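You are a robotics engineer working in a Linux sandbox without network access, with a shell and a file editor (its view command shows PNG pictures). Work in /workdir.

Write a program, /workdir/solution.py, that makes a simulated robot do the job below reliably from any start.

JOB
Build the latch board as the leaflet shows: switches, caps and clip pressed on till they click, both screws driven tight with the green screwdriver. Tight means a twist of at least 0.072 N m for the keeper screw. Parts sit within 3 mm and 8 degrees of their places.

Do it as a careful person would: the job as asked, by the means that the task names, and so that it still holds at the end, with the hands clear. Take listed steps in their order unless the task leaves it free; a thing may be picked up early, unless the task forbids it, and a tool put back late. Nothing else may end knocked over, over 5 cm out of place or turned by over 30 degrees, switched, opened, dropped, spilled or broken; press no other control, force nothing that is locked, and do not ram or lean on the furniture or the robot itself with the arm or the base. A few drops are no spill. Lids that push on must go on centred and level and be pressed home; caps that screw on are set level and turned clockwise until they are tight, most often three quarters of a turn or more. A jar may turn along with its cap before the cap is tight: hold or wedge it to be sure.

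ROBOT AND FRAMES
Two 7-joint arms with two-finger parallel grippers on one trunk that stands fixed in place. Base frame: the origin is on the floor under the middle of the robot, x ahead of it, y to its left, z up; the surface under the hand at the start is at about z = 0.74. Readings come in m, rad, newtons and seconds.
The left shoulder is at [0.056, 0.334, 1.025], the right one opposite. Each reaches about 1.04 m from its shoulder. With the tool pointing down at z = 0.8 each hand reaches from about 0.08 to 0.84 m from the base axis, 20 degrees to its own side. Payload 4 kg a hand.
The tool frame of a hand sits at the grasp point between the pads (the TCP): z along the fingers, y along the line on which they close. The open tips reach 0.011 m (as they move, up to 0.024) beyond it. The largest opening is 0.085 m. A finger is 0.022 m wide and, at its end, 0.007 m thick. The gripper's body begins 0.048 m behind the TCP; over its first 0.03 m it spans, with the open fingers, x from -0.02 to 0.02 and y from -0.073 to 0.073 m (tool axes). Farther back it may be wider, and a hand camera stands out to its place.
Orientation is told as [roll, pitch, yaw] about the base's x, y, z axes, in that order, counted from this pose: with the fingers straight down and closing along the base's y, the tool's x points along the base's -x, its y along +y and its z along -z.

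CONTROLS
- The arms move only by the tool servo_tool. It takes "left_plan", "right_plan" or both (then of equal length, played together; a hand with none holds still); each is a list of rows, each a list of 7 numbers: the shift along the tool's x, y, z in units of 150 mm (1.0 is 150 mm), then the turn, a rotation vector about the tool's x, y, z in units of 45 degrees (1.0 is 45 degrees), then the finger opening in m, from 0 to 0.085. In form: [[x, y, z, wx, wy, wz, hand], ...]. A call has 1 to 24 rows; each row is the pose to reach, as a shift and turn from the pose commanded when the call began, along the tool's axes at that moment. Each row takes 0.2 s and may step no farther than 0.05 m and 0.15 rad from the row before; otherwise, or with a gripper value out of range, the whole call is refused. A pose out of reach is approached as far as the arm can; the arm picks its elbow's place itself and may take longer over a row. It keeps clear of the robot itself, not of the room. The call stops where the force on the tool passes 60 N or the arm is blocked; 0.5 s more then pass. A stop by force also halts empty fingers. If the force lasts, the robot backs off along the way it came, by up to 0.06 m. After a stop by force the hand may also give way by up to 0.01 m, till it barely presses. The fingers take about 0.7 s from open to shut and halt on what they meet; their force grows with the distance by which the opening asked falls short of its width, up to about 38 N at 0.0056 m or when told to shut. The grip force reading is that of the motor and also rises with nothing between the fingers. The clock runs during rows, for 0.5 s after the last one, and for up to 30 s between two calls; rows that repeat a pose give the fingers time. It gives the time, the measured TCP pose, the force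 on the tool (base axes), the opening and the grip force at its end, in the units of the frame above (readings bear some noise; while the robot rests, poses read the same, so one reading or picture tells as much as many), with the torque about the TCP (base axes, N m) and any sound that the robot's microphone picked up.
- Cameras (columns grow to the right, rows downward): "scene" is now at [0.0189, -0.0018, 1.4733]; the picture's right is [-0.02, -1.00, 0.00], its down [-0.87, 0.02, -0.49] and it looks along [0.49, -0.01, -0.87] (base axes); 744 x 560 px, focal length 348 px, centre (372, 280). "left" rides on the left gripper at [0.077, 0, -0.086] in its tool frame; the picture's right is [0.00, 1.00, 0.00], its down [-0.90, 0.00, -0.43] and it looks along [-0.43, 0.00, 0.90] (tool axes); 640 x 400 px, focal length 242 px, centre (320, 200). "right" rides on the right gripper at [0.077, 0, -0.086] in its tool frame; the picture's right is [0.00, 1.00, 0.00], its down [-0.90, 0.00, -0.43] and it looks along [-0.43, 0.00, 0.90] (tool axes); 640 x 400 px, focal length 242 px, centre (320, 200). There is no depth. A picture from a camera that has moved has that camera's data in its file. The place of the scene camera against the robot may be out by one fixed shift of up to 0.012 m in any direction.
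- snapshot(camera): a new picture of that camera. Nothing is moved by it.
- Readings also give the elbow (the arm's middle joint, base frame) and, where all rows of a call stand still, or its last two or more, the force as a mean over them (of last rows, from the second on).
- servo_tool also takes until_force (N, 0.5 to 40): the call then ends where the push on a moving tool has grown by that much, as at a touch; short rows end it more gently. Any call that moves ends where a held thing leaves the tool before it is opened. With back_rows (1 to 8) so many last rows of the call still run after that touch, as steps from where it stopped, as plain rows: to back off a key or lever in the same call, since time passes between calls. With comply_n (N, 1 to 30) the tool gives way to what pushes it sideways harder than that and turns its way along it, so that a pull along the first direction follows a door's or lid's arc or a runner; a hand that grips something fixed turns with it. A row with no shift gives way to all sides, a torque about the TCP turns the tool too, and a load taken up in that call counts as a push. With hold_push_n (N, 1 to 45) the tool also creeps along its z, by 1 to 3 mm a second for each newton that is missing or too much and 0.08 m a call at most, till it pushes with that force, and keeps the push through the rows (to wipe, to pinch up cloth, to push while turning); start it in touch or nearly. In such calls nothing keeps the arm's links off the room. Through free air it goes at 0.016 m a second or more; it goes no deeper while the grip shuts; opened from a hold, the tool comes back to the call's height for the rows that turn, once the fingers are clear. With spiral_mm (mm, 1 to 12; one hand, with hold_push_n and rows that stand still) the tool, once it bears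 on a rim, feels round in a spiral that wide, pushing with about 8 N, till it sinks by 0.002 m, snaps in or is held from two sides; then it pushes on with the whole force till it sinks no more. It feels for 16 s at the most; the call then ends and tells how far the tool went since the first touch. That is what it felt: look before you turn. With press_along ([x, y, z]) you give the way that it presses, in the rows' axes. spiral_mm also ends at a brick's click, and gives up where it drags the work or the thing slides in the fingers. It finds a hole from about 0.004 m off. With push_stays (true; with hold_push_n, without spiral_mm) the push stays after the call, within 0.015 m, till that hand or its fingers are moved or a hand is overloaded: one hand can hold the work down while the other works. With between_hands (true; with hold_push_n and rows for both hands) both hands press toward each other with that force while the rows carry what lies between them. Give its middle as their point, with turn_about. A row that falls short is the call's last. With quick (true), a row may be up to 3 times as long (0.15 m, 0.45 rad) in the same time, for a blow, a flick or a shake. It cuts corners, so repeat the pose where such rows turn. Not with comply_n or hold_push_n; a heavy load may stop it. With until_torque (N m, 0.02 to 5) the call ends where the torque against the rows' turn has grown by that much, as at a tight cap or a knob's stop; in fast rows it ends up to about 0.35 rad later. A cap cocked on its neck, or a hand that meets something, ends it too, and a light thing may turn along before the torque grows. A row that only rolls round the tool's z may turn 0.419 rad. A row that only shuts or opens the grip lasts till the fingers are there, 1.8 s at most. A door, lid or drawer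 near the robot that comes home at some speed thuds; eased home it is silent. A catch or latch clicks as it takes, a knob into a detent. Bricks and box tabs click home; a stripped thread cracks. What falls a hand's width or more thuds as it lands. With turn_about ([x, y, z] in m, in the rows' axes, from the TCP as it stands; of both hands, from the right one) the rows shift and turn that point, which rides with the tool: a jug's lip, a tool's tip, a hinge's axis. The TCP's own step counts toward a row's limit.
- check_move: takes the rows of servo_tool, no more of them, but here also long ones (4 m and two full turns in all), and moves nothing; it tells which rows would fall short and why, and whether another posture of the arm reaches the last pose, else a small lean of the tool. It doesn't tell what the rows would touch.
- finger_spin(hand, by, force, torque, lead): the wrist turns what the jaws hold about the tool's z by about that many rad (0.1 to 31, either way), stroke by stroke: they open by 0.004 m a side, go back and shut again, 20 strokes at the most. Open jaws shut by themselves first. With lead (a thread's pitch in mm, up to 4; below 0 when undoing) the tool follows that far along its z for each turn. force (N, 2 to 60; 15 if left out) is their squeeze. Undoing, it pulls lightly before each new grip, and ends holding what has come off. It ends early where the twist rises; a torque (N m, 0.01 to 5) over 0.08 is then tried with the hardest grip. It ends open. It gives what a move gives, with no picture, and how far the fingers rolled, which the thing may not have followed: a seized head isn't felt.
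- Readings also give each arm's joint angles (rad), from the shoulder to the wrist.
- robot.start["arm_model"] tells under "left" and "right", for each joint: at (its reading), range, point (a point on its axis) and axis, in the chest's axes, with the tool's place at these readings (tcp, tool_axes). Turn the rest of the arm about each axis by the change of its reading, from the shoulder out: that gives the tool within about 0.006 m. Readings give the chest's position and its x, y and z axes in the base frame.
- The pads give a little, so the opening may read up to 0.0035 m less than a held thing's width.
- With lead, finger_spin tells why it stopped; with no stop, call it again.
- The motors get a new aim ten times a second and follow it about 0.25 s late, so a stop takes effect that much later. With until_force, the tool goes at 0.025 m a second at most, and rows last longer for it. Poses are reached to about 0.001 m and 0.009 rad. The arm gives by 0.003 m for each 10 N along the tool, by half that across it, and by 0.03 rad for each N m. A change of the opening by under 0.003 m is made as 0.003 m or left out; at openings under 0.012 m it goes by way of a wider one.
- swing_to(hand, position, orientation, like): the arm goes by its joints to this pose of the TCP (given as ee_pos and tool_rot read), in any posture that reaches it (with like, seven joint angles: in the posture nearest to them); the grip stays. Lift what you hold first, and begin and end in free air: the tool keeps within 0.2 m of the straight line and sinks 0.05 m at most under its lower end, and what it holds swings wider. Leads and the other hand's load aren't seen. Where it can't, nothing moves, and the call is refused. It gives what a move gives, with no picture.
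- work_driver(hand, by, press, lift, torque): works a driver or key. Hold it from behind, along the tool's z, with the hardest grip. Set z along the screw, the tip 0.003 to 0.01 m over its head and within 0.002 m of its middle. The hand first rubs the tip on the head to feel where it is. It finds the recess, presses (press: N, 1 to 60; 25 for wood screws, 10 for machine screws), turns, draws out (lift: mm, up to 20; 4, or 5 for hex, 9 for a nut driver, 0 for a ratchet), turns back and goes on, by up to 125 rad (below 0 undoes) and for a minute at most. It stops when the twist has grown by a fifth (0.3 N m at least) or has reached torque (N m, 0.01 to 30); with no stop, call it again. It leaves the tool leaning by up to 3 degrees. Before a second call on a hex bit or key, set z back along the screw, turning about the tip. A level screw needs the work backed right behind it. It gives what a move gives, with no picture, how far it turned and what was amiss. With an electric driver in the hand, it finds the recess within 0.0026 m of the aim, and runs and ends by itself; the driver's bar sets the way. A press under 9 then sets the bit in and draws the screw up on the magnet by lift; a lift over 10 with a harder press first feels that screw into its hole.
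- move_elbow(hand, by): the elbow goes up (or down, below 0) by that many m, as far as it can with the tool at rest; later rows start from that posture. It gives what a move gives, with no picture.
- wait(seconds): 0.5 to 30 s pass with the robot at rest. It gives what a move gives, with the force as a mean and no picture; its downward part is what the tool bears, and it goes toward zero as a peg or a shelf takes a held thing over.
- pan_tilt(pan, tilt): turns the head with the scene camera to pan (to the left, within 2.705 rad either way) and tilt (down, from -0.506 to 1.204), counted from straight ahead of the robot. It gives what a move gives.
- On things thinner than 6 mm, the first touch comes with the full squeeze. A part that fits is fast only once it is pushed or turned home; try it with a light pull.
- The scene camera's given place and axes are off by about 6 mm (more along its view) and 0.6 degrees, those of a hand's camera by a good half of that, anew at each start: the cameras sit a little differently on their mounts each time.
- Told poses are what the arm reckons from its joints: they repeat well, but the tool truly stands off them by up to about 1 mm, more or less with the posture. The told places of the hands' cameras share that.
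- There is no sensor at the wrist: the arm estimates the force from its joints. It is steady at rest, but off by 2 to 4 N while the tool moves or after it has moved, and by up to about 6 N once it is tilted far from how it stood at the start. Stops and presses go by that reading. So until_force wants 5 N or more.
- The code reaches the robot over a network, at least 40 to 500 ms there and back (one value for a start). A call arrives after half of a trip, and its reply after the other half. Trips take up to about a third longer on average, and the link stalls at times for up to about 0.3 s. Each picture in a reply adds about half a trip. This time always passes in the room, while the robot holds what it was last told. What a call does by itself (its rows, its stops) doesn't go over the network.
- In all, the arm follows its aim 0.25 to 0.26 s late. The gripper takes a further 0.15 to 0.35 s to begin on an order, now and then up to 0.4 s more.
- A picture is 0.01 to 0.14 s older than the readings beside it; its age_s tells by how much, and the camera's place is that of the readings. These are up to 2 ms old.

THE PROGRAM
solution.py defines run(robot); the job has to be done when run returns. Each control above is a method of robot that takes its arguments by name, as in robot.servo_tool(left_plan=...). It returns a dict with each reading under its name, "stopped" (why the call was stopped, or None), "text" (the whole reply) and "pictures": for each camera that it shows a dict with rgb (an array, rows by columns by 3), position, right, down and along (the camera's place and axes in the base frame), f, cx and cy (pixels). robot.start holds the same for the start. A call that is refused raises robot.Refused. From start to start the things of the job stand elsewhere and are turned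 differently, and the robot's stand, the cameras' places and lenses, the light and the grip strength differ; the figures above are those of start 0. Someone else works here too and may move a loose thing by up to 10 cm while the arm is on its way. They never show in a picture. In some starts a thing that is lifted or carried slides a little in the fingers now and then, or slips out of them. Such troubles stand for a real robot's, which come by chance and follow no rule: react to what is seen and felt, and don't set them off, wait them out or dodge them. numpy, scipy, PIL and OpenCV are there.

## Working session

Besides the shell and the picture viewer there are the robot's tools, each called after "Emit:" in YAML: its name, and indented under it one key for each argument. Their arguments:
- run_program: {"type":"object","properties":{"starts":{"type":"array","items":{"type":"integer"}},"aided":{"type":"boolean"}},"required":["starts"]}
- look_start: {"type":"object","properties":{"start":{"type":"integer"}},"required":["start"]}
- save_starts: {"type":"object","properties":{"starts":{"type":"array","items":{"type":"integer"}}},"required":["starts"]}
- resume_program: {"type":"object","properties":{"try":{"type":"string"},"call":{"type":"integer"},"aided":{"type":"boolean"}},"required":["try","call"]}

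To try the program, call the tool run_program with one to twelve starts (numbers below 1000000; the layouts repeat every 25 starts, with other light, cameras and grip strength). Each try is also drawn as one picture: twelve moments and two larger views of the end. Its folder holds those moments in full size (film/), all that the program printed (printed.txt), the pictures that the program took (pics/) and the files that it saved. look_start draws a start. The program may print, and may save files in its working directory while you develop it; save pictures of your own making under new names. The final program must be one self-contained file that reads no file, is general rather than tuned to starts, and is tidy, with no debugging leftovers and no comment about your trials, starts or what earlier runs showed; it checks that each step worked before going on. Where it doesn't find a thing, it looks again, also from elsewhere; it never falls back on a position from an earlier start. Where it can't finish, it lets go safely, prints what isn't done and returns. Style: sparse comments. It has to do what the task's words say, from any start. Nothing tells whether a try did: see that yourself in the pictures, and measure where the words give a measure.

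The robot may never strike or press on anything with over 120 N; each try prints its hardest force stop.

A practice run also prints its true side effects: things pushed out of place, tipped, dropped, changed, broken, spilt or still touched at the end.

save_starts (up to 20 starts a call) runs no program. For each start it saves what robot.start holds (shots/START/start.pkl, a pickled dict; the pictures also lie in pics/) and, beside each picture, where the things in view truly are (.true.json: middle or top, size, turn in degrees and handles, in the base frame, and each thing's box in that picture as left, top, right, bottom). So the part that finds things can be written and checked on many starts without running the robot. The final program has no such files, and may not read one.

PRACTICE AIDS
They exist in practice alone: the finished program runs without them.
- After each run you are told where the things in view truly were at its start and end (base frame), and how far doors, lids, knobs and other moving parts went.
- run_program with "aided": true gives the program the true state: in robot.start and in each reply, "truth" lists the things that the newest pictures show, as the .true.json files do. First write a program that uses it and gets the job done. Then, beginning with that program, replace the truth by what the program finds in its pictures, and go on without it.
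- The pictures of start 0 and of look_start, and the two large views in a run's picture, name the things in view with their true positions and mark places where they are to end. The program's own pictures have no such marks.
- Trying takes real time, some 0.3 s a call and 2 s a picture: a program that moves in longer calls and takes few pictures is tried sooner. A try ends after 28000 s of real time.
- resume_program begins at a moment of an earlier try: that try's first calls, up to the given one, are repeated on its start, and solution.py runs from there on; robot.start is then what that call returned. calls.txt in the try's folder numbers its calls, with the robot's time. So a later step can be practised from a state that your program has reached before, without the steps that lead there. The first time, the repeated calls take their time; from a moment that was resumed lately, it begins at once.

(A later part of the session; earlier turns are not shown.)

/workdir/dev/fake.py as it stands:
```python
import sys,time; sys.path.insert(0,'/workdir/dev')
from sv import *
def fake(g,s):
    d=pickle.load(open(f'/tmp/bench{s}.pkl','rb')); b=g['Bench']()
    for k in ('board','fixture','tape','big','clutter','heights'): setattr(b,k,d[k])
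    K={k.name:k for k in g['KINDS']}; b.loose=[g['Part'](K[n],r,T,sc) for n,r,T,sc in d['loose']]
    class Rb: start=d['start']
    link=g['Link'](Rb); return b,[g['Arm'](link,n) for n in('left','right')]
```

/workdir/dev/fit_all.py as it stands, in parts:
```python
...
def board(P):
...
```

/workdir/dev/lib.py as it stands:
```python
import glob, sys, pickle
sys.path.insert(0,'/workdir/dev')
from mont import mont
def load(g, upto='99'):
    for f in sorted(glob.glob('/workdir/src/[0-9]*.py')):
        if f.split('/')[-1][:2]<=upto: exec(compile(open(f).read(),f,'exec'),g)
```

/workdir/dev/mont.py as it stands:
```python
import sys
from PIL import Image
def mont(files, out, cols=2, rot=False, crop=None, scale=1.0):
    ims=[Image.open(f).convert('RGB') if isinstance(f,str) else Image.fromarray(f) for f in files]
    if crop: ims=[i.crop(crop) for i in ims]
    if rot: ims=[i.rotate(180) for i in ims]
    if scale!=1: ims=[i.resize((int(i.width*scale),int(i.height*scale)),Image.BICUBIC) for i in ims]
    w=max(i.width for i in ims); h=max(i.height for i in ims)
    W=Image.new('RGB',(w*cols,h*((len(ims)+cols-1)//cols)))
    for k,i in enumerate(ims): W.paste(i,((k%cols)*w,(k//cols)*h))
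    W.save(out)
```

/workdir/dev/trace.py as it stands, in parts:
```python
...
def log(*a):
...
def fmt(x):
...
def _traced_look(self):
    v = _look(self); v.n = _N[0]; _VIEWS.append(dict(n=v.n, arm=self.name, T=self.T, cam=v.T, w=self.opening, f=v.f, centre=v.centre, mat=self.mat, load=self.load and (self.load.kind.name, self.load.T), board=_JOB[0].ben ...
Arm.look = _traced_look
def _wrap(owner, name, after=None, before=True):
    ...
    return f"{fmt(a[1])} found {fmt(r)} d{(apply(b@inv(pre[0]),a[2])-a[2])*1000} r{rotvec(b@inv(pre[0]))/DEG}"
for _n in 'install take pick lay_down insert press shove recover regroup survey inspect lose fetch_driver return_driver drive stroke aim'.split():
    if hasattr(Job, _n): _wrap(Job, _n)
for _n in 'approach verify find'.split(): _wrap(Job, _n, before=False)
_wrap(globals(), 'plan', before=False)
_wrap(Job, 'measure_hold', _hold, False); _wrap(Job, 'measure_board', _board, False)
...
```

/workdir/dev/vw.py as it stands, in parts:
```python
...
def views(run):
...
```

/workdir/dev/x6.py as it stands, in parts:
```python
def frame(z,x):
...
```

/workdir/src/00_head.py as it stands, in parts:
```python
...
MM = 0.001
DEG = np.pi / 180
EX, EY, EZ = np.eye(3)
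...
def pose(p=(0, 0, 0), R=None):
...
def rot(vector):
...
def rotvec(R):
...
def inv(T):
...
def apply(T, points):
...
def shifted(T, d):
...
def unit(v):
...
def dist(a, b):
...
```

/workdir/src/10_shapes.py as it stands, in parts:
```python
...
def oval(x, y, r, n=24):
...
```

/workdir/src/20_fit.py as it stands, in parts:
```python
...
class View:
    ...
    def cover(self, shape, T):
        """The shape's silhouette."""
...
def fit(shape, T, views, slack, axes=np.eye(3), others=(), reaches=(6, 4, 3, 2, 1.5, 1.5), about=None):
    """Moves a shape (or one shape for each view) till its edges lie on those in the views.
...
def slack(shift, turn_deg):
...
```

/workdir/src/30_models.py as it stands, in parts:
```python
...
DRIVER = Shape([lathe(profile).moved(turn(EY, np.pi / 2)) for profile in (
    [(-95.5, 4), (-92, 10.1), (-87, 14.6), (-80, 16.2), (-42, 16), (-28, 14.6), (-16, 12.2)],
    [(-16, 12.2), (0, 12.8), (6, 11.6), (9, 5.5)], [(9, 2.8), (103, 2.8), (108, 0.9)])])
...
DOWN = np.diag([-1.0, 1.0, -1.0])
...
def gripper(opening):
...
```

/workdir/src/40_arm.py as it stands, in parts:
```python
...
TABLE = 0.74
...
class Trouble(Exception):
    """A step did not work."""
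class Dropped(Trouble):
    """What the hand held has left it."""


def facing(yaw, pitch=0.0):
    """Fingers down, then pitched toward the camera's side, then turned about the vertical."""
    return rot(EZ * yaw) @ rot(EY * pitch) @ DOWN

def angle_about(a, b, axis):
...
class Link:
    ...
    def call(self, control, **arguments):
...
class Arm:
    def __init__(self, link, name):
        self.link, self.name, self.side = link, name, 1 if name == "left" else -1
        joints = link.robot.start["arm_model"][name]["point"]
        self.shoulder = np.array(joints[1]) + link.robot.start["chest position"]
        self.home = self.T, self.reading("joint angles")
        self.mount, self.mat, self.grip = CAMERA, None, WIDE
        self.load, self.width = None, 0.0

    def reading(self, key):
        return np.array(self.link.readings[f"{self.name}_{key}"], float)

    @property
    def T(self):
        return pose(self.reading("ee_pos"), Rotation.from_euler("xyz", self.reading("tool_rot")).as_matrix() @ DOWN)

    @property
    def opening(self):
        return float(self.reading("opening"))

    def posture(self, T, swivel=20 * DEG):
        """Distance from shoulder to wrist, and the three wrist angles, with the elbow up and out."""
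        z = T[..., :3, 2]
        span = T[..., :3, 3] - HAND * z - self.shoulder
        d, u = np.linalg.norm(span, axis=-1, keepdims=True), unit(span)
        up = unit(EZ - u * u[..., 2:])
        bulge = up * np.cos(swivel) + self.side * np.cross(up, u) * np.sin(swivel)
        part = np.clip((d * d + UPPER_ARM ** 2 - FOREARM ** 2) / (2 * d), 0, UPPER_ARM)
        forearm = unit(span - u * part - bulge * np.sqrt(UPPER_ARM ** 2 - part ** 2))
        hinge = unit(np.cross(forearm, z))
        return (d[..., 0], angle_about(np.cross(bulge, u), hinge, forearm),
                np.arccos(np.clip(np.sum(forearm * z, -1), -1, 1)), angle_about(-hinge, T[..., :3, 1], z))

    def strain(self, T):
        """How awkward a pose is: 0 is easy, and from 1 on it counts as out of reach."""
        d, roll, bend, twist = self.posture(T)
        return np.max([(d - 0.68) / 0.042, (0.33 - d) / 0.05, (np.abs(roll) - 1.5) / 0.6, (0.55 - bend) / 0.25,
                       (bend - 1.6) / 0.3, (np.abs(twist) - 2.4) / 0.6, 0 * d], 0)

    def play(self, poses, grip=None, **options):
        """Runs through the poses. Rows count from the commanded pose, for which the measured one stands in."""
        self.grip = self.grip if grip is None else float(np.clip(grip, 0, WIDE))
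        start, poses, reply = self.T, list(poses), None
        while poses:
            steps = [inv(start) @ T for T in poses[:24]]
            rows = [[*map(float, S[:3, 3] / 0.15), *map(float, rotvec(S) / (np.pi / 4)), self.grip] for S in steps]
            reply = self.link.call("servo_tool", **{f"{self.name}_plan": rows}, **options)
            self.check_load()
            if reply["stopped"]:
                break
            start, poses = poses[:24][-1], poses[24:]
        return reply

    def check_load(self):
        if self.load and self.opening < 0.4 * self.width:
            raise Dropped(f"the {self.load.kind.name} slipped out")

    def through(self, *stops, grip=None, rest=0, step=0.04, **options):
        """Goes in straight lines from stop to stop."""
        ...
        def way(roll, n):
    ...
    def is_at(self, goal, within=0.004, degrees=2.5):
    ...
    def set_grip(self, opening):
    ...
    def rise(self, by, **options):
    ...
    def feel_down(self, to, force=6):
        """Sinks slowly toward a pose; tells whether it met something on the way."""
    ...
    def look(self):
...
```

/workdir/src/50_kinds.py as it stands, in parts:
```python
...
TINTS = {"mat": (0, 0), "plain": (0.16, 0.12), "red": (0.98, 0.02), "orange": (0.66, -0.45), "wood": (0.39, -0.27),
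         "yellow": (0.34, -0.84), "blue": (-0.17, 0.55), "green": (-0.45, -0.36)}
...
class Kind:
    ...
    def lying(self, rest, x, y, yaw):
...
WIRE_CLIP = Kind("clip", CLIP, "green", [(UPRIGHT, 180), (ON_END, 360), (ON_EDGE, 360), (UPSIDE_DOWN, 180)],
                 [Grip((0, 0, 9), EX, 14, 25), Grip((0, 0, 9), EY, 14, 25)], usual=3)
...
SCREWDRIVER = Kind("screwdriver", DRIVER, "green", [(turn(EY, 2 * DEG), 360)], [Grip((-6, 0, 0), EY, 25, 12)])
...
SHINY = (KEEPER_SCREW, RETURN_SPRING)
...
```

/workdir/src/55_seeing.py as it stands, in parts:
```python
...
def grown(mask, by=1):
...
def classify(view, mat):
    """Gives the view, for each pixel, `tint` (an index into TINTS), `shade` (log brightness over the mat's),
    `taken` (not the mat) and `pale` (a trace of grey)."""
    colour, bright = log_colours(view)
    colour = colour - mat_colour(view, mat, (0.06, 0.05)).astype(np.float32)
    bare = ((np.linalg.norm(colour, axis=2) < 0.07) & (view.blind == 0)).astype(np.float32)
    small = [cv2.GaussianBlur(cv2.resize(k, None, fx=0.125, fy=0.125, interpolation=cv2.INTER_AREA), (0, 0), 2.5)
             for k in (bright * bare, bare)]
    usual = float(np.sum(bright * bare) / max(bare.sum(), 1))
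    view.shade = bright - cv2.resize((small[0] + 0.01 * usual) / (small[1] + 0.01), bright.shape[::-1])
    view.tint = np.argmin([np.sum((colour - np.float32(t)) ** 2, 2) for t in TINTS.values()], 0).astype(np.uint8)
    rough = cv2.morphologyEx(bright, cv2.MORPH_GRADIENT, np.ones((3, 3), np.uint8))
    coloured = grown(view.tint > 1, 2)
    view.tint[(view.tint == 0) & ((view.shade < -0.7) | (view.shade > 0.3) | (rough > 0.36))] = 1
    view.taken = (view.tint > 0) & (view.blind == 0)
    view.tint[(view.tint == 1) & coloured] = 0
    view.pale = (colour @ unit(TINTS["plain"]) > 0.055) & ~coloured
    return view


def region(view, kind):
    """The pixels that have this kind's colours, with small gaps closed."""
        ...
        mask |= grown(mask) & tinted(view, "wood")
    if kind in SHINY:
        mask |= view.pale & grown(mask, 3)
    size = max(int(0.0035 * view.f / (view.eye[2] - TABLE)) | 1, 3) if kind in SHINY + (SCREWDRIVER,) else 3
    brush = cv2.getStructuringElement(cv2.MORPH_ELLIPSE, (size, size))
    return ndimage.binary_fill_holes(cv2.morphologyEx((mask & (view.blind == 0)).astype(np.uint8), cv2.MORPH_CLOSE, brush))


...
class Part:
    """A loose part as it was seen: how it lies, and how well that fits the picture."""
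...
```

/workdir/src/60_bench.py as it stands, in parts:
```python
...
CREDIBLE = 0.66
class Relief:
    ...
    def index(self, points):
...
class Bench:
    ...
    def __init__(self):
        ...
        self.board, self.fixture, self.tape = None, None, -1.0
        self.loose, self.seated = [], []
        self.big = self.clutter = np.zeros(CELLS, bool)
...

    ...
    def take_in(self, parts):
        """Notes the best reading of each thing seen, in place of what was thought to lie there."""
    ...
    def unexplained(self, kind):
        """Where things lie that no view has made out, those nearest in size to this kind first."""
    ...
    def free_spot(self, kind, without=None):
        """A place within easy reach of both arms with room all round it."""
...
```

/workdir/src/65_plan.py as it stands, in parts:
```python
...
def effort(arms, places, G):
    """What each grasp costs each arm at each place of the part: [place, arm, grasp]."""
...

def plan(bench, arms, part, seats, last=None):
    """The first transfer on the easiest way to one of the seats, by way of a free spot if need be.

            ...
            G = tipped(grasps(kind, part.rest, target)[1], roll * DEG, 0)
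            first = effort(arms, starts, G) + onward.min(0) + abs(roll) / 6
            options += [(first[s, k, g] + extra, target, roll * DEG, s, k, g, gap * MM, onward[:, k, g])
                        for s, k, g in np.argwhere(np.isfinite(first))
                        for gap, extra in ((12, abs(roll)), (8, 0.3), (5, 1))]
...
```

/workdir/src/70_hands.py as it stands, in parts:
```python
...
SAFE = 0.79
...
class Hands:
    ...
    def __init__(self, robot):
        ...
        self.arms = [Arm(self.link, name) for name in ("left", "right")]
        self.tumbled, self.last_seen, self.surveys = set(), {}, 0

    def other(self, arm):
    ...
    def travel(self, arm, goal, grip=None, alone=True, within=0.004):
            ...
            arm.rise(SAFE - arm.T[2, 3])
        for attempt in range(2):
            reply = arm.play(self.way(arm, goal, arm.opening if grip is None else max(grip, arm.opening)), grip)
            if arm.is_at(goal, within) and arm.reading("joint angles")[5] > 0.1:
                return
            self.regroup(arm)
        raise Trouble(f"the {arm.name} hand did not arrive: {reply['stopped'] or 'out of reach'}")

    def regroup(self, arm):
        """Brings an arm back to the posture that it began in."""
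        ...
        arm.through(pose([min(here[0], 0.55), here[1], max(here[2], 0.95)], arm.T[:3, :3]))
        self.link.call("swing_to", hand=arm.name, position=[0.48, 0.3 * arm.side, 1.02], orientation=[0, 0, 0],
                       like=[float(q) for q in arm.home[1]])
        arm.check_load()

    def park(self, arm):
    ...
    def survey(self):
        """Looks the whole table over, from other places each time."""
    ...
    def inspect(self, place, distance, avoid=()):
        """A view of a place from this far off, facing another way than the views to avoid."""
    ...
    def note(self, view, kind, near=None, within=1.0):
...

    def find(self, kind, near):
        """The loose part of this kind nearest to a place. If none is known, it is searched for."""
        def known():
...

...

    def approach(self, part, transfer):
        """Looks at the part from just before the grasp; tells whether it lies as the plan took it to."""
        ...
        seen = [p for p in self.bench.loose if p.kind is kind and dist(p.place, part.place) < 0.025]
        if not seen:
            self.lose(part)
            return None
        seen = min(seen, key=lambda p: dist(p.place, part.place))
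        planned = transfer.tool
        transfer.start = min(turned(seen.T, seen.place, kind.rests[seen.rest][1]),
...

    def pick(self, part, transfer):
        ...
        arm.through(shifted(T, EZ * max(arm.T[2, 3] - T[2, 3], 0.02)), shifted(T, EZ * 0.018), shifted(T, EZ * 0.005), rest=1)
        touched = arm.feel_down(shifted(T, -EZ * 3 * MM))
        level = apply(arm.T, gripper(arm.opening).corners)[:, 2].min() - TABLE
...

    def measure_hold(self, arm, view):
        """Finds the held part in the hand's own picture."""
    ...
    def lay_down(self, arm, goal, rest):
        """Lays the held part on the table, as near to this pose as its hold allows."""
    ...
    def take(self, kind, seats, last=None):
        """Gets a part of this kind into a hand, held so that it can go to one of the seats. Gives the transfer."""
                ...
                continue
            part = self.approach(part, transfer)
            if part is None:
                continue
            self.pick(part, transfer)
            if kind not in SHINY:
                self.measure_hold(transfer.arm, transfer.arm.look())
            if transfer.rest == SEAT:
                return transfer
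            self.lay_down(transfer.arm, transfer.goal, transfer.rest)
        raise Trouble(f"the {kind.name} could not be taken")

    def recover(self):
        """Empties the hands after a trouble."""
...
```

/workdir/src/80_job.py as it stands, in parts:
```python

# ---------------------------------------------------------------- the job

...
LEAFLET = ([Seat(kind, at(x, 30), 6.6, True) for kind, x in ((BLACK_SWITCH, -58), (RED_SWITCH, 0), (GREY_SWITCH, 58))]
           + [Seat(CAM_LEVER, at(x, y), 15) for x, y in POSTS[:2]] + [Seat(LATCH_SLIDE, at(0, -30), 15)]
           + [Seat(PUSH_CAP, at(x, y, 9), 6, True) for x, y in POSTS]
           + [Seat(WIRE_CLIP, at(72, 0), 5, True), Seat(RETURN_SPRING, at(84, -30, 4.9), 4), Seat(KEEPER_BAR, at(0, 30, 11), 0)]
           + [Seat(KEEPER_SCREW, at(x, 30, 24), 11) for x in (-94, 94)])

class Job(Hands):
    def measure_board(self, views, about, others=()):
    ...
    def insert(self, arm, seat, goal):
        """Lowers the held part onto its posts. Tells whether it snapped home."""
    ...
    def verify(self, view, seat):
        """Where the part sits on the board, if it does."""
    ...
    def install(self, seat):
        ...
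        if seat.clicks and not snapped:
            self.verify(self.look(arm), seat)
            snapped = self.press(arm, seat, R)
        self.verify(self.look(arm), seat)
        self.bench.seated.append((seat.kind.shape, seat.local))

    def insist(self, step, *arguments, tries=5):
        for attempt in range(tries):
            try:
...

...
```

View /tmp/a.png

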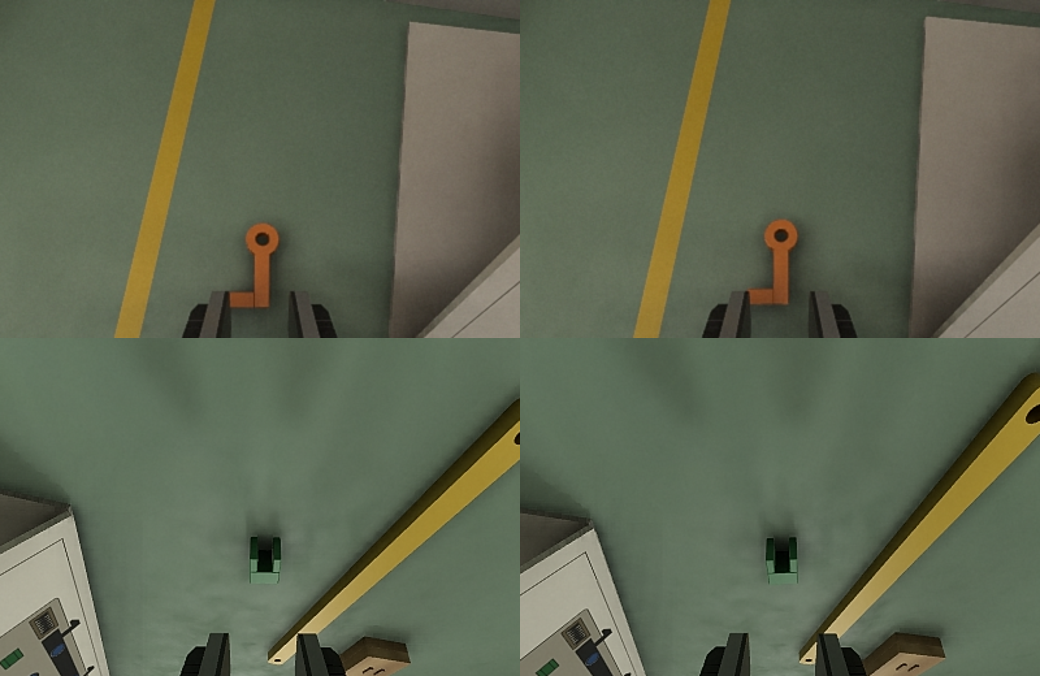

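```bash
cd /workdir; sed -n 122,132p runs/019_start0/calls.txt | cut -c1-250; ls runs/019_start0; cat dev/x10.py | head -120
```

```text
122 210.5 s snapshot
123 212.0 s servo_tool
124 214.4 s servo_tool
125 214.7 s snapshot
126 218.6 s servo_tool
127 220.4 s servo_tool
128 222.3 s servo_tool
129 232.3 s swing_to
130 238.1 s servo_tool
131 239.8 s servo_tool
132 241.6 s servo_tool
calls.txt
film
film.png
log.txt
pics
printed.txt
solution.py
views.pkl

def run(robot):
    try: run1(robot)
    finally: pickle.dump(LOG,open('log.pkl','wb'))
def run1(robot):
    link,L,R=begin(robot); known(L,R); t,g=L,R; t.grip=0.0
    tip=np.array([0.69,0.82,157.18])*MM
    T0=t.T; p0=apply(T0,tip); print('tip',p0*1000)
    def st(tag,r,look=True):
        if look: shot(g,'over')
        tr=[(x['centre'],x['yaw'],x['tilt']) for x in link.readings.get('truth',[]) if 'keeper screw' in x['name'] and x['centre'][1]>0.1] if look else ''
        s=[l for l in r['text'].split('\n') if not re.match(r'(left|right)[_ ]|chest|head pan|time|stops so far|hardest',l)]
        print(tag,round(r['time']),(apply(t.T,tip)-p0)*1000,'F',t.reading('wrist_force'),'Mz',t.reading('moment')[2],'q',t.reading('joint angles')[[2,6]],tr,re.sub(r'the commanded pose[^|]*','',' | '.join(s))[:150])
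    def rows(steps,**o):
        return link.call('servo_tool',left_plan=[[0,0,z/0.15,0,0,a/(np.pi/4),0.0] for z,a in steps],turn_about=[float(x) for x in tip],**o)
    def rolls(a,z=0,step=0.4): 
        n=int(np.ceil(abs(a)/step)); return [(z,a*(k+1)/n) for k in range(n)]
    head=np.array([0.6733,0.1638,0.778]); p0=head
    u=unit((head-t.shoulder)*[1,1,0]); Rr=rot(np.cross(-EZ,u)*9*DEG)@facing(170*DEG); T=pose(head+EZ*0.008-Rr@tip,Rr)
    t.through(shifted(t.T,EZ*0.02)); goto(t,shifted(T,EZ*0.02)); r=t.through(T,rest=2); st('over',r); print(t.reading('joint angles'),t.T[:3,2]); shot(t,'over')
    r=rows([(0.002*k,0) for k in range(1,7)],until_force=5); st('touch',r)
    r=rows([(0,0)]*2+rolls(np.pi,step=0.3),hold_push_n=10,until_torque=0.4); st('roll',r)
    for k in range(16):
        r=rows([(-0.011,0)]*2+rolls(-np.pi,-0.011)+[(-0.011,-np.pi),(-0.006,-np.pi),(-0.002,-np.pi),(0,-np.pi)])
        r=rows([(0.0004*a/np.pi,a) for z,a in rolls(np.pi,step=0.3)],until_torque=0.4); st('roll',r)
        if r['stopped'] or 'heard' in r['text'] or apply(t.T,tip)[2]<0.765: break
    r=rows(rolls(0.15,step=0.05),hold_push_n=10); st('more',r)
    r=rows([(0,-0.05)]*2); st('ease',r)
    r=t.through(shifted(t.T,EZ*0.02),rest=2); st('lift',r)
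```

```bash
cd /workdir; cat dev/x8.py | head -70; cat > /tmp/q.py <<'E'
import sys; sys.path.insert(0,'/workdir/dev')
from vw import *
from lib import load
load(globals())
np.set_printoptions(precision=2,suppress=True)
V=views('019_start0')
from fake import fake
b,arms=fake(globals(),0)
for n in (117,122):
    v=V[n]; print(v['T'][:3,3],np.arccos(-v['T'][2,2])/DEG,arms[0].posture(v['T']),arms[0].strain(v['T']))
E
python /tmp/q.py; ls /tmp/bench*
```

```text
def run(robot):
    try: run1(robot)
    finally: pickle.dump(LOG,open('log.pkl','wb'))
def run1(robot):
    link,L,R=begin(robot); known(L,R); t,g=L,R; t.grip=0.0
    tip=np.array([0.69,0.82,157.18])*MM
    T0=t.T; p0=apply(T0,tip); print('tip',p0*1000)
    def st(tag,r,look=True):
        if look: shot(g,'over')
        tr=[(x['centre'],x['yaw']) for x in link.readings.get('truth',[]) if 'keeper screw' in x['name'] and x['centre'][1]>0.1] if look else ''
        s=[l for l in r['text'].split('\n') if not re.match(r'(left|right)[_ ]|chest|head pan|time|stops so far|hardest',l)]
        print(tag,round(r['time']),(apply(t.T,tip)-p0)*1000,'F',t.reading('wrist_force'),'Mz',t.reading('moment')[2],'q',t.reading('joint angles')[[2,6]],tr,' | '.join(s)[:110])
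    def rows(steps,**o):
        return link.call('servo_tool',left_plan=[[0,0,z/0.15,0,0,a/(np.pi/4),0.0] for z,a in steps],turn_about=[float(x) for x in tip],**o)
    def rolls(a,z=0,step=0.4): 
        n=int(np.ceil(abs(a)/step)); return [(z,a*(k+1)/n) for k in range(n)]
    r=rows(rolls(-1.5)); st('back',r)
    r=rows([(0.002*k,0) for k in range(1,7)],until_force=5); st('touch',r)
    for k in range(18):
        r=rows([(0,0)]*2+rolls(np.pi,step=0.3),hold_push_n=10,until_torque=0.5); st('roll',r)
        if r['stopped'] or 'heard' in r['text']: break
        r=rows([(-0.011,0)]*2+rolls(-np.pi,-0.011)+[(-0.011,-np.pi),(-0.006,-np.pi),(-0.003,-np.pi)])
    r=t.through(shifted(t.T,EZ*0.02),rest=2); st('lift',r)
[0.82 0.36 0.79] 35.00776218416311 (array(0.59), np.float64(1.1680554397970346), np.float64(0.4253089039696578), np.float64(-1.0763326971046236)) 0.4987643841213689
[0.82 0.35 0.79] 35.06501706200636 (array(0.58), np.float64(1.177250041567207), np.float64(0.4148576667054207), np.float64(-1.0749979533580951)) 0.5405693331783175
/tmp/bench0.pkl
/tmp/bench1.pkl
/tmp/bench10.pkl
/tmp/bench11.pkl
/tmp/bench2.pkl
/tmp/bench3.pkl
/tmp/bench4.pkl
/tmp/bench5.pkl
/tmp/bench6.pkl
/tmp/bench7.pkl
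/tmp/bench8.pkl
/tmp/bench9.pkl
```

```bash
cd /workdir; for r in 015 016 017; do echo $r; cut -c1-170 runs/${r}_start0/printed.txt | (head -6; echo ...; tail -6); done
```

```text
015
tip [673.82 163.26 772.83]
push 325 [ 0.03 -0.06 -0.  ] F [-0.5  2.1  9.8] Mz -0.03 q [ 0.86 -0.39] [([0.673, 0.164, 0.763], 124.0)] 
roll 327 [ 0.43 -0.16 -0.21] F [-0.8  2.4  7.7] Mz -0.03 q [ 0.82 -0.21] [([0.674, 0.164, 0.763], 112.0)] 
roll 329 [ 0.28 -0.34 -0.21] F [-1.7  1.8 11.1] Mz 0.0 q [ 0.78 -0.02] [([0.674, 0.164, 0.763], 101.0)] 
roll 330 [ 0.12 -0.31 -0.1 ] F [-2.4  2.9 10.4] Mz 0.11 q [0.73 0.16] [([0.674, 0.164, 0.763], 94.0)] 
roll 332 [ 0.16 -0.57 -0.01] F [-2.7  1.5 10.9] Mz 0.05 q [0.69 0.34] [([0.674, 0.164, 0.763], 83.0)] 
...
016
tip [673.38 162.79 784.63]
over 192 [1.15 1.59 8.12] F [ 0.   0.2 -1.8] Mz 0.05 q [-0.36 -0.13] [([0.673, -0.025, 0.771], 148.0, 15)] 
[ 0.4   0.93 -0.36  0.79  0.31  1.32 -0.13] [ 0.13 -0.07 -0.99]
touch 195 [ 1.35 -0.21  2.72] F [ 1.3 -0.2 -1.2] Mz -0.05 q [-0.36 -0.13] [([0.672, -0.025, 0.768], 135.0, 15)] stopped in row 6 (left hand): the force on the tool change
roll 201 [  9.73  -5.12 -24.73] F [1.9 0.7 9.2] Mz -0.06 q [-0.84  2.81] [([0.67, -0.025, 0.768], 106.0, 19)] 
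roll 210 [  7.56   0.01 -25.68] F [2.  1.6 9.5] Mz 0.02 q [-1.28  2.68] [([0.67, -0.026, 0.768], 99.0, 19)] 
...
017
tip [673.38 162.79 784.63]
over 190 [-0.91  0.9   8.78] F [2.4 0.3 0. ] Mz -0.11 q [-0.31 -0.24] [([0.673, 0.164, 0.768], 93.0, 0)] 
[ 0.1   0.7  -0.31  1.22  0.24  1.09 -0.24] [ 0.15 -0.04 -0.99]
touch 193 [ 0.88 -0.68  0.86] F [ 1.2 -0.4 -0.3] Mz -0.01 q [-0.31 -0.24] [([0.674, 0.165, 0.768], 92.0, 0)] stopped in row 6 (left hand): the force on the tool changed b
roll 200 [ 2.12 -0.08  0.05] F [-1.5  2.1  6.3] Mz 0.02 q [-0.96  2.56] [([0.674, 0.165, 0.767], -90.0, 0)] 
roll 207 [ 2.8  -6.67 -5.04] F [ 0.5 -1.6  1.3] Mz -0.08 q [-1.22  2.46] [([0.672, 0.165, 0.767], -92.0, 0)] 
...
```

```bash
cd /workdir; for r in 013 014 015 017; do echo $r; wc -l runs/${r}_start0/printed.txt; grep -v "^$" runs/${r}_start0/printed.txt | cut -c1-150 | awk 'NR>=1' | (tail -n +4 | head -22 | awk 'NR%2==0'); done
```

```text
013
13 runs/013_start0/printed.txt
more 198 [ 0.63 -0.33 -7.  ] F [-1.5  2.   9.5] Mz -0.05 q [0.51 0.22] [([0.673, 0.164, 0.768], -13.0)] 
more 201 [ 1.39 -0.91 -6.99] F [-1.5  0.4  8.8] Mz 0.02 q [0.46 0.41] [([0.673, 0.164, 0.768], -25.0)] 
more 205 [ 1.68 -1.31 -7.19] F [-2.5  2.3 10.7] Mz -0.07 q [0.41 0.59] [([0.674, 0.164, 0.768], -36.0)] 
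more 208 [ 1.71 -1.51 -7.19] F [-1.5  1.6  8.7] Mz -0.04 q [0.37 0.77] [([0.674, 0.164, 0.768], -47.0)] 
lift 212 [1.01 0.02 4.5 ] F [ 1.   1.9 -0.4] Mz -0.03 q [0.35 0.86] [([0.672, 0.165, 0.768], -53.0)] 
014
17 runs/014_start0/printed.txt
roll 207 [-0.46  0.2  -7.5 ] F [-2.1  0.9  9.2] Mz -0.06 q [0.27 2.53] [([0.674, 0.164, 0.767], 121.0)] 
roll 229 [-0.03  0.62 -8.4 ] F [-1.   0.1  9.1] Mz -0.04 q [0.34 2.56] [([0.674, 0.164, 0.766], 121.0)] 
roll 252 [-0.09  0.32 -9.31] F [-1.3  0.9 10.8] Mz 0.04 q [0.35 2.56] [([0.674, 0.164, 0.765], 122.0)] 
roll 274 [ -0.28   0.94 -10.2 ] F [-0.2  2.  10.3] Mz 0.05 q [0.37 2.57] [([0.674, 0.164, 0.765], 122.0)] 
roll 296 [ -0.22   0.58 -11.01] F [-2.6  2.  10.9] Mz 0.17 q [0.25 2.52] [([0.674, 0.164, 0.764], 123.0)] 
roll 318 [ -0.28   0.69 -11.7 ] F [-3.   0.8 11.2] Mz -0.09 q [0.21 2.51] [([0.674, 0.164, 0.763], 124.0)] 
lift 329 [0.83 0.04 7.89] F [ 0.7  2.2 -1.7] Mz 0.01 q [0.54 0.9 ] [([0.673, 0.165, 0.763], 46.0)] 
015
29 runs/015_start0/printed.txt
roll 330 [ 0.12 -0.31 -0.1 ] F [-2.4  2.9 10.4] Mz 0.11 q [0.73 0.16] [([0.674, 0.164, 0.763], 94.0)] 
roll 334 [ 0.5  -0.56 -0.28] F [-0.6  2.  10.4] Mz 0.24 q [0.66 0.44] [([0.673, 0.164, 0.763], 78.0)] 
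roll 336 [ 0.62 -0.44 -0.2 ] F [0.6 0.7 9.8] Mz 0.32 q [0.61 0.62] [([0.674, 0.164, 0.763], 66.0)] 
roll 339 [ 0.35 -0.87 -0.09] F [-0.7 -0.3  9.5] Mz 0.37 q [0.57 0.8 ] [([0.674, 0.164, 0.763], 55.0)] 
roll 342 [ 0.29 -1.19 -0.19] F [-1.9  0.1  9.9] Mz 0.38 q [0.52 0.98] [([0.674, 0.164, 0.763], 44.0)] 
roll 345 [-0.01 -1.21 -0.1 ] F [ 0.4  1.4 10.2] Mz 0.52 q [0.48 1.16] [([0.674, 0.164, 0.763], 33.0)] 
roll 348 [ 0.04 -1.28 -0.09] F [ 0.4  0.7 11.1] Mz 0.56 q [0.43 1.34] [([0.674, 0.164, 0.763], 22.0)] 
roll 351 [-0.62 -1.32 -0.1 ] F [0.1 1.5 9.8] Mz 0.67 q [0.38 1.52] [([0.674, 0.164, 0.763], 10.0)] 
roll 354 [-0.74 -1.27 -0.09] F [ 0.2 -0.2  8.5] Mz 0.72 q [0.34 1.7 ] [([0.674, 0.164, 0.763], -1.0)] 
roll 357 [-0.54 -0.91 -0.2 ] F [-0.5 -0.7  9.7] Mz 0.81 q [0.29 1.87] [([0.674, 0.164, 0.763], -12.0)] 
roll 360 [-0.12 -0.51 -0.1 ] F [-2.6 -0.4  8.1] Mz 0.91 q [0.24 2.06] [([0.674, 0.164, 0.763], -23.0)] 
017
24 runs/017_start0/printed.txt
roll 200 [ 2.12 -0.08  0.05] F [-1.5  2.1  6.3] Mz 0.02 q [-0.96  2.56] [([0.674, 0.165, 0.767], -90.0, 0)] 
roll 215 [ 2.12 -4.29 -4.63] F [ 0.9 -2.8  2.2] Mz -0.15 q [-1.4   2.41] [([0.672, 0.165, 0.767], -94.0, 0)] 
roll 231 [ 3.72 -3.96 -4.52] F [-1.8 -1.7  1.6] Mz -0.02 q [-1.43  2.4 ] [([0.672, 0.165, 0.767], -99.0, 0)] 
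roll 247 [ 5.59 -5.28 -4.05] F [ 1.9 -1.7  2.8] Mz -0.04 q [-1.44  2.38] [([0.672, 0.165, 0.767], -104.0, 0)] 
roll 263 [ 8.59 -2.64 -5.89] F [ 3.2 -2.   1.6] Mz -0.12 q [-1.4  2.4] [([0.672, 0.165, 0.767], -106.0, 0)] 
roll 280 [  3.92   0.07 -11.15] F [ 2.2 -0.1 -0.8] Mz -0.1 q [-1.37  2.39] [([0.672, 0.164, 0.768], -21.0, 0)] 
roll 295 [  3.03   0.19 -11.15] F [-0.8  1.  -1.6] Mz -0.11 q [-1.41  2.39] [([0.672, 0.164, 0.767], 164.0, 0)] 
roll 312 [  3.69  -1.   -11.5 ] F [1.8 1.1 0.9] Mz -0.04 q [-1.42  2.38] [([0.673, 0.164, 0.767], 164.0, 0)] 
roll 327 [  3.47  -0.07 -12.1 ] F [ 0.9  2.4 -1.8] Mz -0.15 q [-1.38  2.39] [([0.673, 0.164, 0.767], 164.0, 0)] 
ease 331 [  5.24  -1.52 -26.78] F [ 0.6  1.8 -0.6] Mz -0.13 q [-1.37  2.48] [([0.673, 0.164, 0.767], 164.0, 0)] 
```

```bash
cd /workdir; python - <<'E'
import re
def sub(f,a,b):
    s=open(f).read(); assert s.count(a)==1,(f,a,s.count(a)); open(f,'w').write(s.replace(a,b))
f='src/40_arm.py'
sub(f,"(0.55 - bend) / 0.25","(0.7 - bend) / 0.25")
sub(f,"""            reply = self.link.call("servo_tool", **{f"{self.name}_plan": rows}, **options)
            self.check_load()
""","""            reply = self.servo(rows, **options)
""")
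sub(f,'''    def check_load(self):
        if self.load and self.opening < 0.4 * self.width:
            raise Dropped(f"the {self.load.kind.name} slipped out")
''','''    def servo(self, rows, **options):
        reply = self.link.call("servo_tool", **{f"{self.name}_plan": rows}, **options)
        self.check_load(reply)
        return reply

    def check_load(self, reply):
        if self.load and ("left the tool" in reply["text"] or self.opening < 0.4 * self.width):
            load, self.load = self.load, None
            raise Dropped(load.kind, apply(self.T @ load.T, load.kind.middle))

    def roll(self, angle, about, step=0.4, **options):
        """Rolls round the tool's z through a point in the tool's frame."""
        angles = np.linspace(0, angle, int(np.ceil(abs(angle) / step)) + 1)
        rows = [[0, 0, 0, 0, 0, float(a / (np.pi / 4)), self.grip] for a in angles]
        return self.servo(rows, turn_about=[float(k) for k in about], **options)
''')
sub(f,'''    """What the hand held has left it."""
''','''    """What the hand held has left it."""

    def __init__(self, kind, place):
        super().__init__(f"the {kind.name} slipped out")
        self.kind, self.place = kind, np.r_[place[:2], TABLE]
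''')
f='src/55_seeing.py'
sub(f,'''    view.pale = (colour @ unit(TINTS["plain"]) > 0.055) & ~coloured
''','''    view.pale = (colour @ unit(TINTS["plain"]) > 0.055) & ~coloured
    view.lime = (colour @ unit(TINTS["green"]) > 0.06) & (view.shade > 0.12)
''')
sub(f,'''`taken` (not the mat) and `pale` (a trace of grey)."""''','''`taken` (not the mat), `pale` (a trace of grey) and `lime` (green in full light)."""''')
sub(f,'''    if kind in SHINY:
        mask |= view.pale & grown(mask, 3)
''','''    if kind in SHINY:
        mask |= view.pale & grown(mask, 3)
    if kind is WIRE_CLIP:
        mask |= view.lime & grown(mask, 20)
''')
s=open(f).read()
s+='''

def track(view, part):
    """Finds a part by its edges alone, if it lies about as it was last seen."""
    starts = [shifted(part.T, np.array([x, y, 0]) * MM) for x, y in oval(0, 0, 3, 5)]
    T, found = max((fit(part.kind.shape, T, [view], slack([3, 3, 0.01], [0.01, 0.01, 5]), reaches=(6, 4, 3, 2, 1.5))
                    for T in starts), key=lambda f: f[1])
    body = (view.cover(part.kind.shape, T) > 0) & (view.blind == 0)
    return Part(part.kind, part.rest, T, 0.6 * (found + np.count_nonzero(region(view, part.kind)[body]) / (body.sum() + 20)))
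'''
open(f,'w').write(s)
f='src/65_plan.py'
sub(f,'''def plan(bench, arms, part, seats, last=None):''','''def likeness(tools, others):
    """To how many of the other poses each of these is near."""
    return sum(np.exp(-np.sum(((tools - T) * [4, 4, 4, 30]) ** 2, (-1, -2)) / 2) for T in others)


def plan(bench, arms, part, seats, last=None):''')
sub(f,'''            first = effort(arms, starts, G) + onward.min(0) + abs(roll) / 6
''','''            first = effort(arms, starts, G) + onward.min(0) + abs(roll) / 6
            first += 1.5 * likeness(starts[:, None, None] @ G, bench.failed)
''')
f='src/60_bench.py'
sub(f,"self.loose, self.seated = [], []","self.loose, self.seated, self.failed = [], [], []")

f='src/70_hands.py'
sub(f,'''        for attempt in range(2):
            reply = arm.play(self.way(arm, goal, arm.opening if grip is None else max(grip, arm.opening)), grip)
            if arm.is_at(goal, within) and arm.reading("joint angles")[5] > 0.1:
                return
            self.regroup(arm)
''','''        for attempt in range(2):
            if attempt or arm.reading("joint angles")[5] < 0.1:
                self.regroup(arm)
            reply = arm.play(self.way(arm, goal, arm.opening if grip is None else max(grip, arm.opening)), grip)
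            if arm.is_at(goal, within):
                return
''')
sub(f,'''        self.link.call("swing_to", hand=arm.name, position=[0.48, 0.3 * arm.side, 1.02], orientation=[0, 0, 0],
                       like=[float(q) for q in arm.home[1]])
        arm.check_load()
''','''        arm.check_load(self.link.call("swing_to", hand=arm.name, position=[0.48, 0.3 * arm.side, 1.02],
                                      orientation=[0, 0, 0], like=[float(q) for q in arm.home]))
''')
s=open(f).read()
a=s.index('    def find(self'); b=s.index('    def approach(')
s=s[:a]+'''    def known(self, kind):
        return [part for part in self.bench.loose if part.kind is kind]

    def search(self, kind, place, distances):
        """Looks round a place till one more part of this kind is known; tells whether it came to that."""
        count, views = len(self.known(kind)), []
        for distance in distances:
            with contextlib.suppress(Trouble):
                views.append(self.inspect(place, distance, views))
                self.note(views[-1], kind)
            if len(self.known(kind)) > count:
                return True
        return False

    def find(self, kind, near):
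        """The loose part of this kind nearest to a place. If none is known, it is searched for."""
        for afresh in (False, True):
            if afresh and not self.known(kind):
                self.survey()
            for place in self.bench.unexplained(kind)[:4]:
                if not self.known(kind):
                    self.search(kind, place, (0.16 + kind.radius,) * 2)
        if not self.known(kind):
            raise Trouble(f"no {kind.name} was found")
        return min(self.known(kind), key=lambda part: dist(part.place, near) + 10 * max(0.76 - part.score, 0))

    def lose(self, part):
        """Gives up where a part was thought to lie, and looks for it nearby."""
        self.bench.loose = [p for p in self.bench.loose if p is not part]
        self.search(part.kind, part.place, (0.26, 0.2, 0.26))

'''+s[b:]
open(f,'w').write(s)
sub(f,'''        if not seen:
            self.lose(part)
            return None
        seen = min(seen, key=lambda p: dist(p.place, part.place))
''','''        tracked = track(view, part)
        if tracked.score > max([CREDIBLE] + [p.score + 0.03 for p in seen]):
            self.bench.take_in([tracked])
            seen = [tracked]
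        if not seen:
            self.bench.failed.append(transfer.tool)
            self.lose(part)
            return None
        seen = min(seen, key=lambda p: dist(p.place, part.place))
''')
sub(f,"touched = arm.feel_down(shifted(T, -EZ * 3 * MM))","touched = arm.feel_down(shifted(T, -EZ * 5 * MM))")
sub(f,'''            part = self.approach(part, transfer)
            if part is None:
                continue
            self.pick(part, transfer)
''','''            try:
                part = self.approach(part, transfer)
                if part is None:
                    continue
                self.pick(part, transfer)
            except Trouble as trouble:
                self.bench.failed += [] if isinstance(trouble, Dropped) else [transfer.tool]
                raise
''')
s=open(f).read()
a=s.index('    def recover(self')
s=s[:a]+'''    def set_aside(self, arm):
        """Lays the held part on a free spot."""
        load, spot = arm.load, self.bench.free_spot(arm.load.kind)
        goals = [load.kind.lying(load.rest, *spot[:2], yaw * DEG) for yaw in range(0, 360, 15)]
        self.lay_down(arm, min(goals, key=lambda P: arm.strain(P @ inv(load.T))), load.rest)

    def recover(self, trouble):
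        """Gets the hands clear after a trouble, and looks for what fell."""
        for arm in self.arms:
            if arm.T[2, 3] < SAFE:
                arm.rise(0.03)
            if arm.load and not arm.wields:
                self.set_aside(arm)
        if isinstance(trouble, Dropped):
            self.tumbled.add(trouble.kind)
            self.search(trouble.kind, trouble.place, (0.26, 0.2, 0.26))

    def insist(self, step, *arguments, tries=8):
        """Does a step, and again after each trouble."""
        trouble = None
        for _ in range(tries):
            try:
                if trouble:
                    self.recover(trouble)
                return step(*arguments)
            except Trouble as new:
                trouble = new
                print(f"trouble: {trouble}")
        raise trouble
'''
s=s.replace("self.tumbled, self.last_seen, self.surveys = set(), {}, 0","self.tumbled, self.surveys = set(), 0")
open(f,'w').write(s)
f='src/40_arm.py'
sub(f,'''self.home = self.T, self.reading("joint angles")''','''self.home = self.reading("joint angles")''')
sub(f,'''    def posture(self''','''    @property
    def wields(self):
        """Whether it holds the screwdriver from behind."""
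        return bool(self.load and self.load.kind is SCREWDRIVER and self.load.T[2, 0] > 0.9)

    def posture(self''')
f='src/80_job.py'
s=open(f).read()
s=s[:s.index('\n    def insist')].replace('class Job(Hands):','class Fitter(Hands):\n    """Puts the parts on the board."""\n').replace('-- the job','-- seating the parts')
s=s.replace("        self.verify(self.look(arm), seat)\n        self.bench.seated","        self.verify(self.look(arm), seat)\n        self.bench.failed = []\n        self.bench.seated")
open(f,'w').write(s)
E
cat > src/90_driver.py <<'E'


# ---------------------------------------------------------------- driving the screws

TIP = np.array([108, 0, 0]) * MM
STROKE = 1.5 * np.pi
TIGHT_TIP = 0.0228
BEHIND = [pose([-0.05, 0, 0], np.c_[s * EY, s * EZ, EX]) for s in (1, -1)]
NECK = pose([-0.006, 0, 0.002], np.c_[EX, -EY, -EZ])


def exchange(giver):
    """Where the driver passes between the hand at its neck and the hand behind it."""
    x, z = unit([0, giver.side, -1]), unit([0, giver.side, 1])
    return pose([0.48, 0, 0.89], np.c_[x, np.cross(z, x), z])


def stance(arm, place, tip):
    """The pose with which a stroke begins with the tip at this place, leaning no more than the reach asks, and that lean."""
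    across = np.cross(-EZ, unit((place - arm.shoulder) * [1, 1, 0]))
    for lean in np.arange(0, 25, 0.5) * DEG:
        R = rot(across * lean) @ DOWN
        reach, _, _, twist = arm.posture(pose(place + 0.012 * EZ - R @ tip, R))
        if reach < 0.712:
            break
    R = R @ rot(-EZ * (twist + STROKE / 2))
    return pose(place - R @ tip, R), lean


class Job(Fitter):
    """Adds the work with the screwdriver."""

    def __init__(self, robot):
        super().__init__(robot)
        self.driver_home = None

    def measure_driver(self, arm):
        """Finds the driver in a hand, with the cameras of both."""
        views = [a.look() for a in self.arms]
        hands = [(gripper(a.opening), a.T) for a in self.arms]
        T, found = fit(DRIVER, arm.T @ arm.load.T, views, slack([3, 0.5, 3], [0.5, 3, 0.5]), arm.T[:3, :3], hands,
                       reaches=(8, 6, 4, 3, 2, 1.5), about=arm.T[:3, 3])
        arm.load.T = inv(arm.T) @ T
        return found

    def hand_over(self, giver):
        """Passes the driver from a grip at its neck to one from behind, or back."""
        taker, back = self.other(giver), giver.wields
        D = exchange(taker if back else giver)
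        self.travel(giver, min(turned_about_shaft(D) @ inv(giver.load.T), key=giver.strain) if False else D @ inv(giver.load.T))
        G = NECK if back else min(BEHIND, key=lambda G: taker.strain(D @ G))
        self.travel(taker, D @ G @ pose([0.04, 0, -0.05] if back else [0, 0, -0.075]), 0.055, alone=False)
        self.measure_driver(giver)
        D = giver.T @ giver.load.T
        if taker.through(D @ G @ pose([0, 0, -0.04]), D @ G, step=0.005, rest=1, until_force=12)["stopped"]:
            taker.through(taker.T @ pose([0, 0, -0.07]))
            raise Trouble("the second hand met the screwdriver too soon")
        taker.play([taker.T] * 5, 0.0)
        if not 0.02 < taker.opening < 0.036:
            taker.set_grip(0.055)
            taker.through(taker.T @ pose([0, 0, -0.07]))
            raise Trouble("the second hand did not close on the screwdriver")
        held = inv(taker.T) @ D
        held[1, 3] = 0
        giver.load, taker.load, taker.width = None, Part(SCREWDRIVER, 0, held, 1), taker.opening
        giver.set_grip(0.055)
        giver.through(giver.T @ pose([0, 0, -0.03]), giver.T @ pose([0, 0, -0.075] if back else [0.04, 0, -0.05]), rest=1)
        self.measure_driver(taker)

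    def put_driver_down(self):
        for arm in self.arms:
            if arm.wields:
                self.hand_over(arm)
        for arm in self.arms:
            if arm.load and arm.strain(self.driver_home @ inv(arm.load.T)) < 0.9:
                self.lay_down(arm, self.driver_home, 0)
            elif arm.load:
                self.set_aside(arm)

    def fetch_driver(self, arm):
        if not arm.wields:
            self.put_driver_down()
            giver = self.other(arm)
            transfer = self.take(SCREWDRIVER, [exchange(giver)], giver)
            self.hand_over(transfer.arm)

    def return_driver(self):
        self.put_driver_down()
        home = apply(self.driver_home, SCREWDRIVER.middle)
        for _ in range(3):
            self.lose(self.find(SCREWDRIVER, home))
            driver = self.find(SCREWDRIVER, home)
            if dist(driver.place, home) < 0.02 and driver.T[:3, 0] @ self.driver_home[:3, 0] > np.cos(12 * DEG):
                return
            self.lay_down(self.take(SCREWDRIVER, [self.driver_home]).arm, self.driver_home, 0)
        raise Trouble("the screwdriver would not stay in its place")

    def head(self, seat):
        return apply(self.bench.board @ seat.local, EZ * 4.2 * MM)

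    def aim(self, arm, seat):
        """Brings the tip over a screw, and measures both."""
        T, _ = stance(arm, self.head(seat), apply(arm.load.T, TIP))
        self.travel(arm, shifted(T, EZ * 0.009))
        view = arm.look()
        self.measure_hold(arm, view)
        self.measure_board([view], self.head(seat), [(DRIVER, arm.T @ arm.load.T)])
        return T[:3, :3]

    def drive(self, seat):
        """Turns a screw in, stroke by stroke, till it is tight."""
        leans = {arm: stance(arm, self.head(seat), 0.158 * EZ)[1] for arm in self.arms}
        arm = min(self.arms, key=lambda a: max(leans[a], 3 * DEG) - DEG * a.wields)
        self.fetch_driver(arm)
        R = self.aim(arm, seat)
        tip, place = apply(arm.load.T, TIP), self.head(seat)
        for stroke in range(14):
            T = pose(place - R @ tip, R)
            arm.through(shifted(T, EZ * 0.005), rest=1)
            arm.feel_down(shifted(T, -EZ * 0.008), 5)
            stopped = arm.roll(STROKE, tip, 0.3, hold_push_n=10, until_torque=0.4)["stopped"]
            place, twist = apply(arm.T, tip), -arm.reading("moment") @ arm.T[:3, 2]
            height = place[2] - self.bench.board[2, 3]
            self.report(stroke, place - self.head(seat), twist, height)
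            if stopped:
                arm.roll(-0.08, tip)
            arm.rise(0.014)
            if height < TIGHT_TIP - 3.5 * MM or dist(place[:2], self.head(seat)[:2]) > 4 * MM:
                raise Trouble("the screwdriver slid off the screw")
            if stopped and twist > 0.25 and height < TIGHT_TIP + 2 * MM:
                arm.rise(0.02)
                return
            arm.roll(-(angle_about(R[:, 0], arm.T[:3, 0], R[:, 2]) + 0.5) % (2 * np.pi) * 1 if False else
                     0.5 - (angle_about(R[:, 0], arm.T[:3, 0], R[:, 2]) + 0.5) % (2 * np.pi), tip)
        raise Trouble("the screw did not come tight")

    def report(self, *a):
        pass


def run(robot):
    job = Job(robot)
    job.survey()
    for seat in LEAFLET:
        job.insist(job.install, seat)
    job.lose(job.find(SCREWDRIVER, EX))
    job.driver_home = job.find(SCREWDRIVER, EX).T
    for seat in LEAFLET[-2:]:
        job.insist(job.drive, seat)
    job.insist(job.return_driver)
    for arm in job.arms:
        job.park(arm)
E
python - <<'E'
def sub(f,a,b):
    s=open(f).read(); assert s.count(a)==1,(f,a,s.count(a)); open(f,'w').write(s.replace(a,b))
f='/workdir/src/90_driver.py'
sub(f,"min(turned_about_shaft(D) @ inv(giver.load.T), key=giver.strain) if False else ","")
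sub(f,"""-(angle_about(R[:, 0], arm.T[:3, 0], R[:, 2]) + 0.5) % (2 * np.pi) * 1 if False else
                     0.5""","0.5")
f='/workdir/dev/trace.py'
sub(f,"fetch_driver return_driver drive stroke aim'","fetch_driver return_driver drive hand_over aim report set_aside search'")
sub(f,"_wrap(globals(), 'plan', before=False)","""_wrap(globals(), 'plan', before=False); _wrap(globals(), 'track', before=False)
def _drv(a, r, pre):
    if pre is None: return [a[1].load.T]
    return f"found {fmt(r)} tip {apply(a[1].load.T,TIP)*1000} d{(apply(a[1].load.T,TIP)-apply(pre[0],TIP))*1000} r{rotvec(a[1].load.T@inv(pre[0]))/DEG}"
_wrap(Job, 'measure_driver', _drv, False)
_NAMES = {'clip': 'wire clip', 'cap': 'push cap', 'spring': 'spring', 'screw': 'keeper screw', 'black switch': 'black micro', 'red switch': 'red micro', 'grey switch': 'grey micro'}
def _true_hold(arm):
    if not arm.load or not arm.link.readings.get('truth'): return
    p = apply(arm.T @ arm.load.T, arm.load.kind.middle); n = _NAMES.get(arm.load.kind.name, arm.load.kind.name)
    c = [t for t in arm.link.readings['truth'] if n in t['name'] and 'centre' in t and dist(t['centre'], p) < 0.03]
    if c:
        t = min(c, key=lambda t: dist(t['centre'], p)); log('  truth in hand', (t['centre'] - p) @ arm.T[:3, :3] * 1000, 'tilt', t.get('tilt'))""")
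sub(f,"[1])); return v","[1])); _true_hold(self); return v")
sub(f,"'approach verify find'","'approach verify find'")
E
python dev/build.py trace.py && python -c "import solution"
```

```text
(no output)
```

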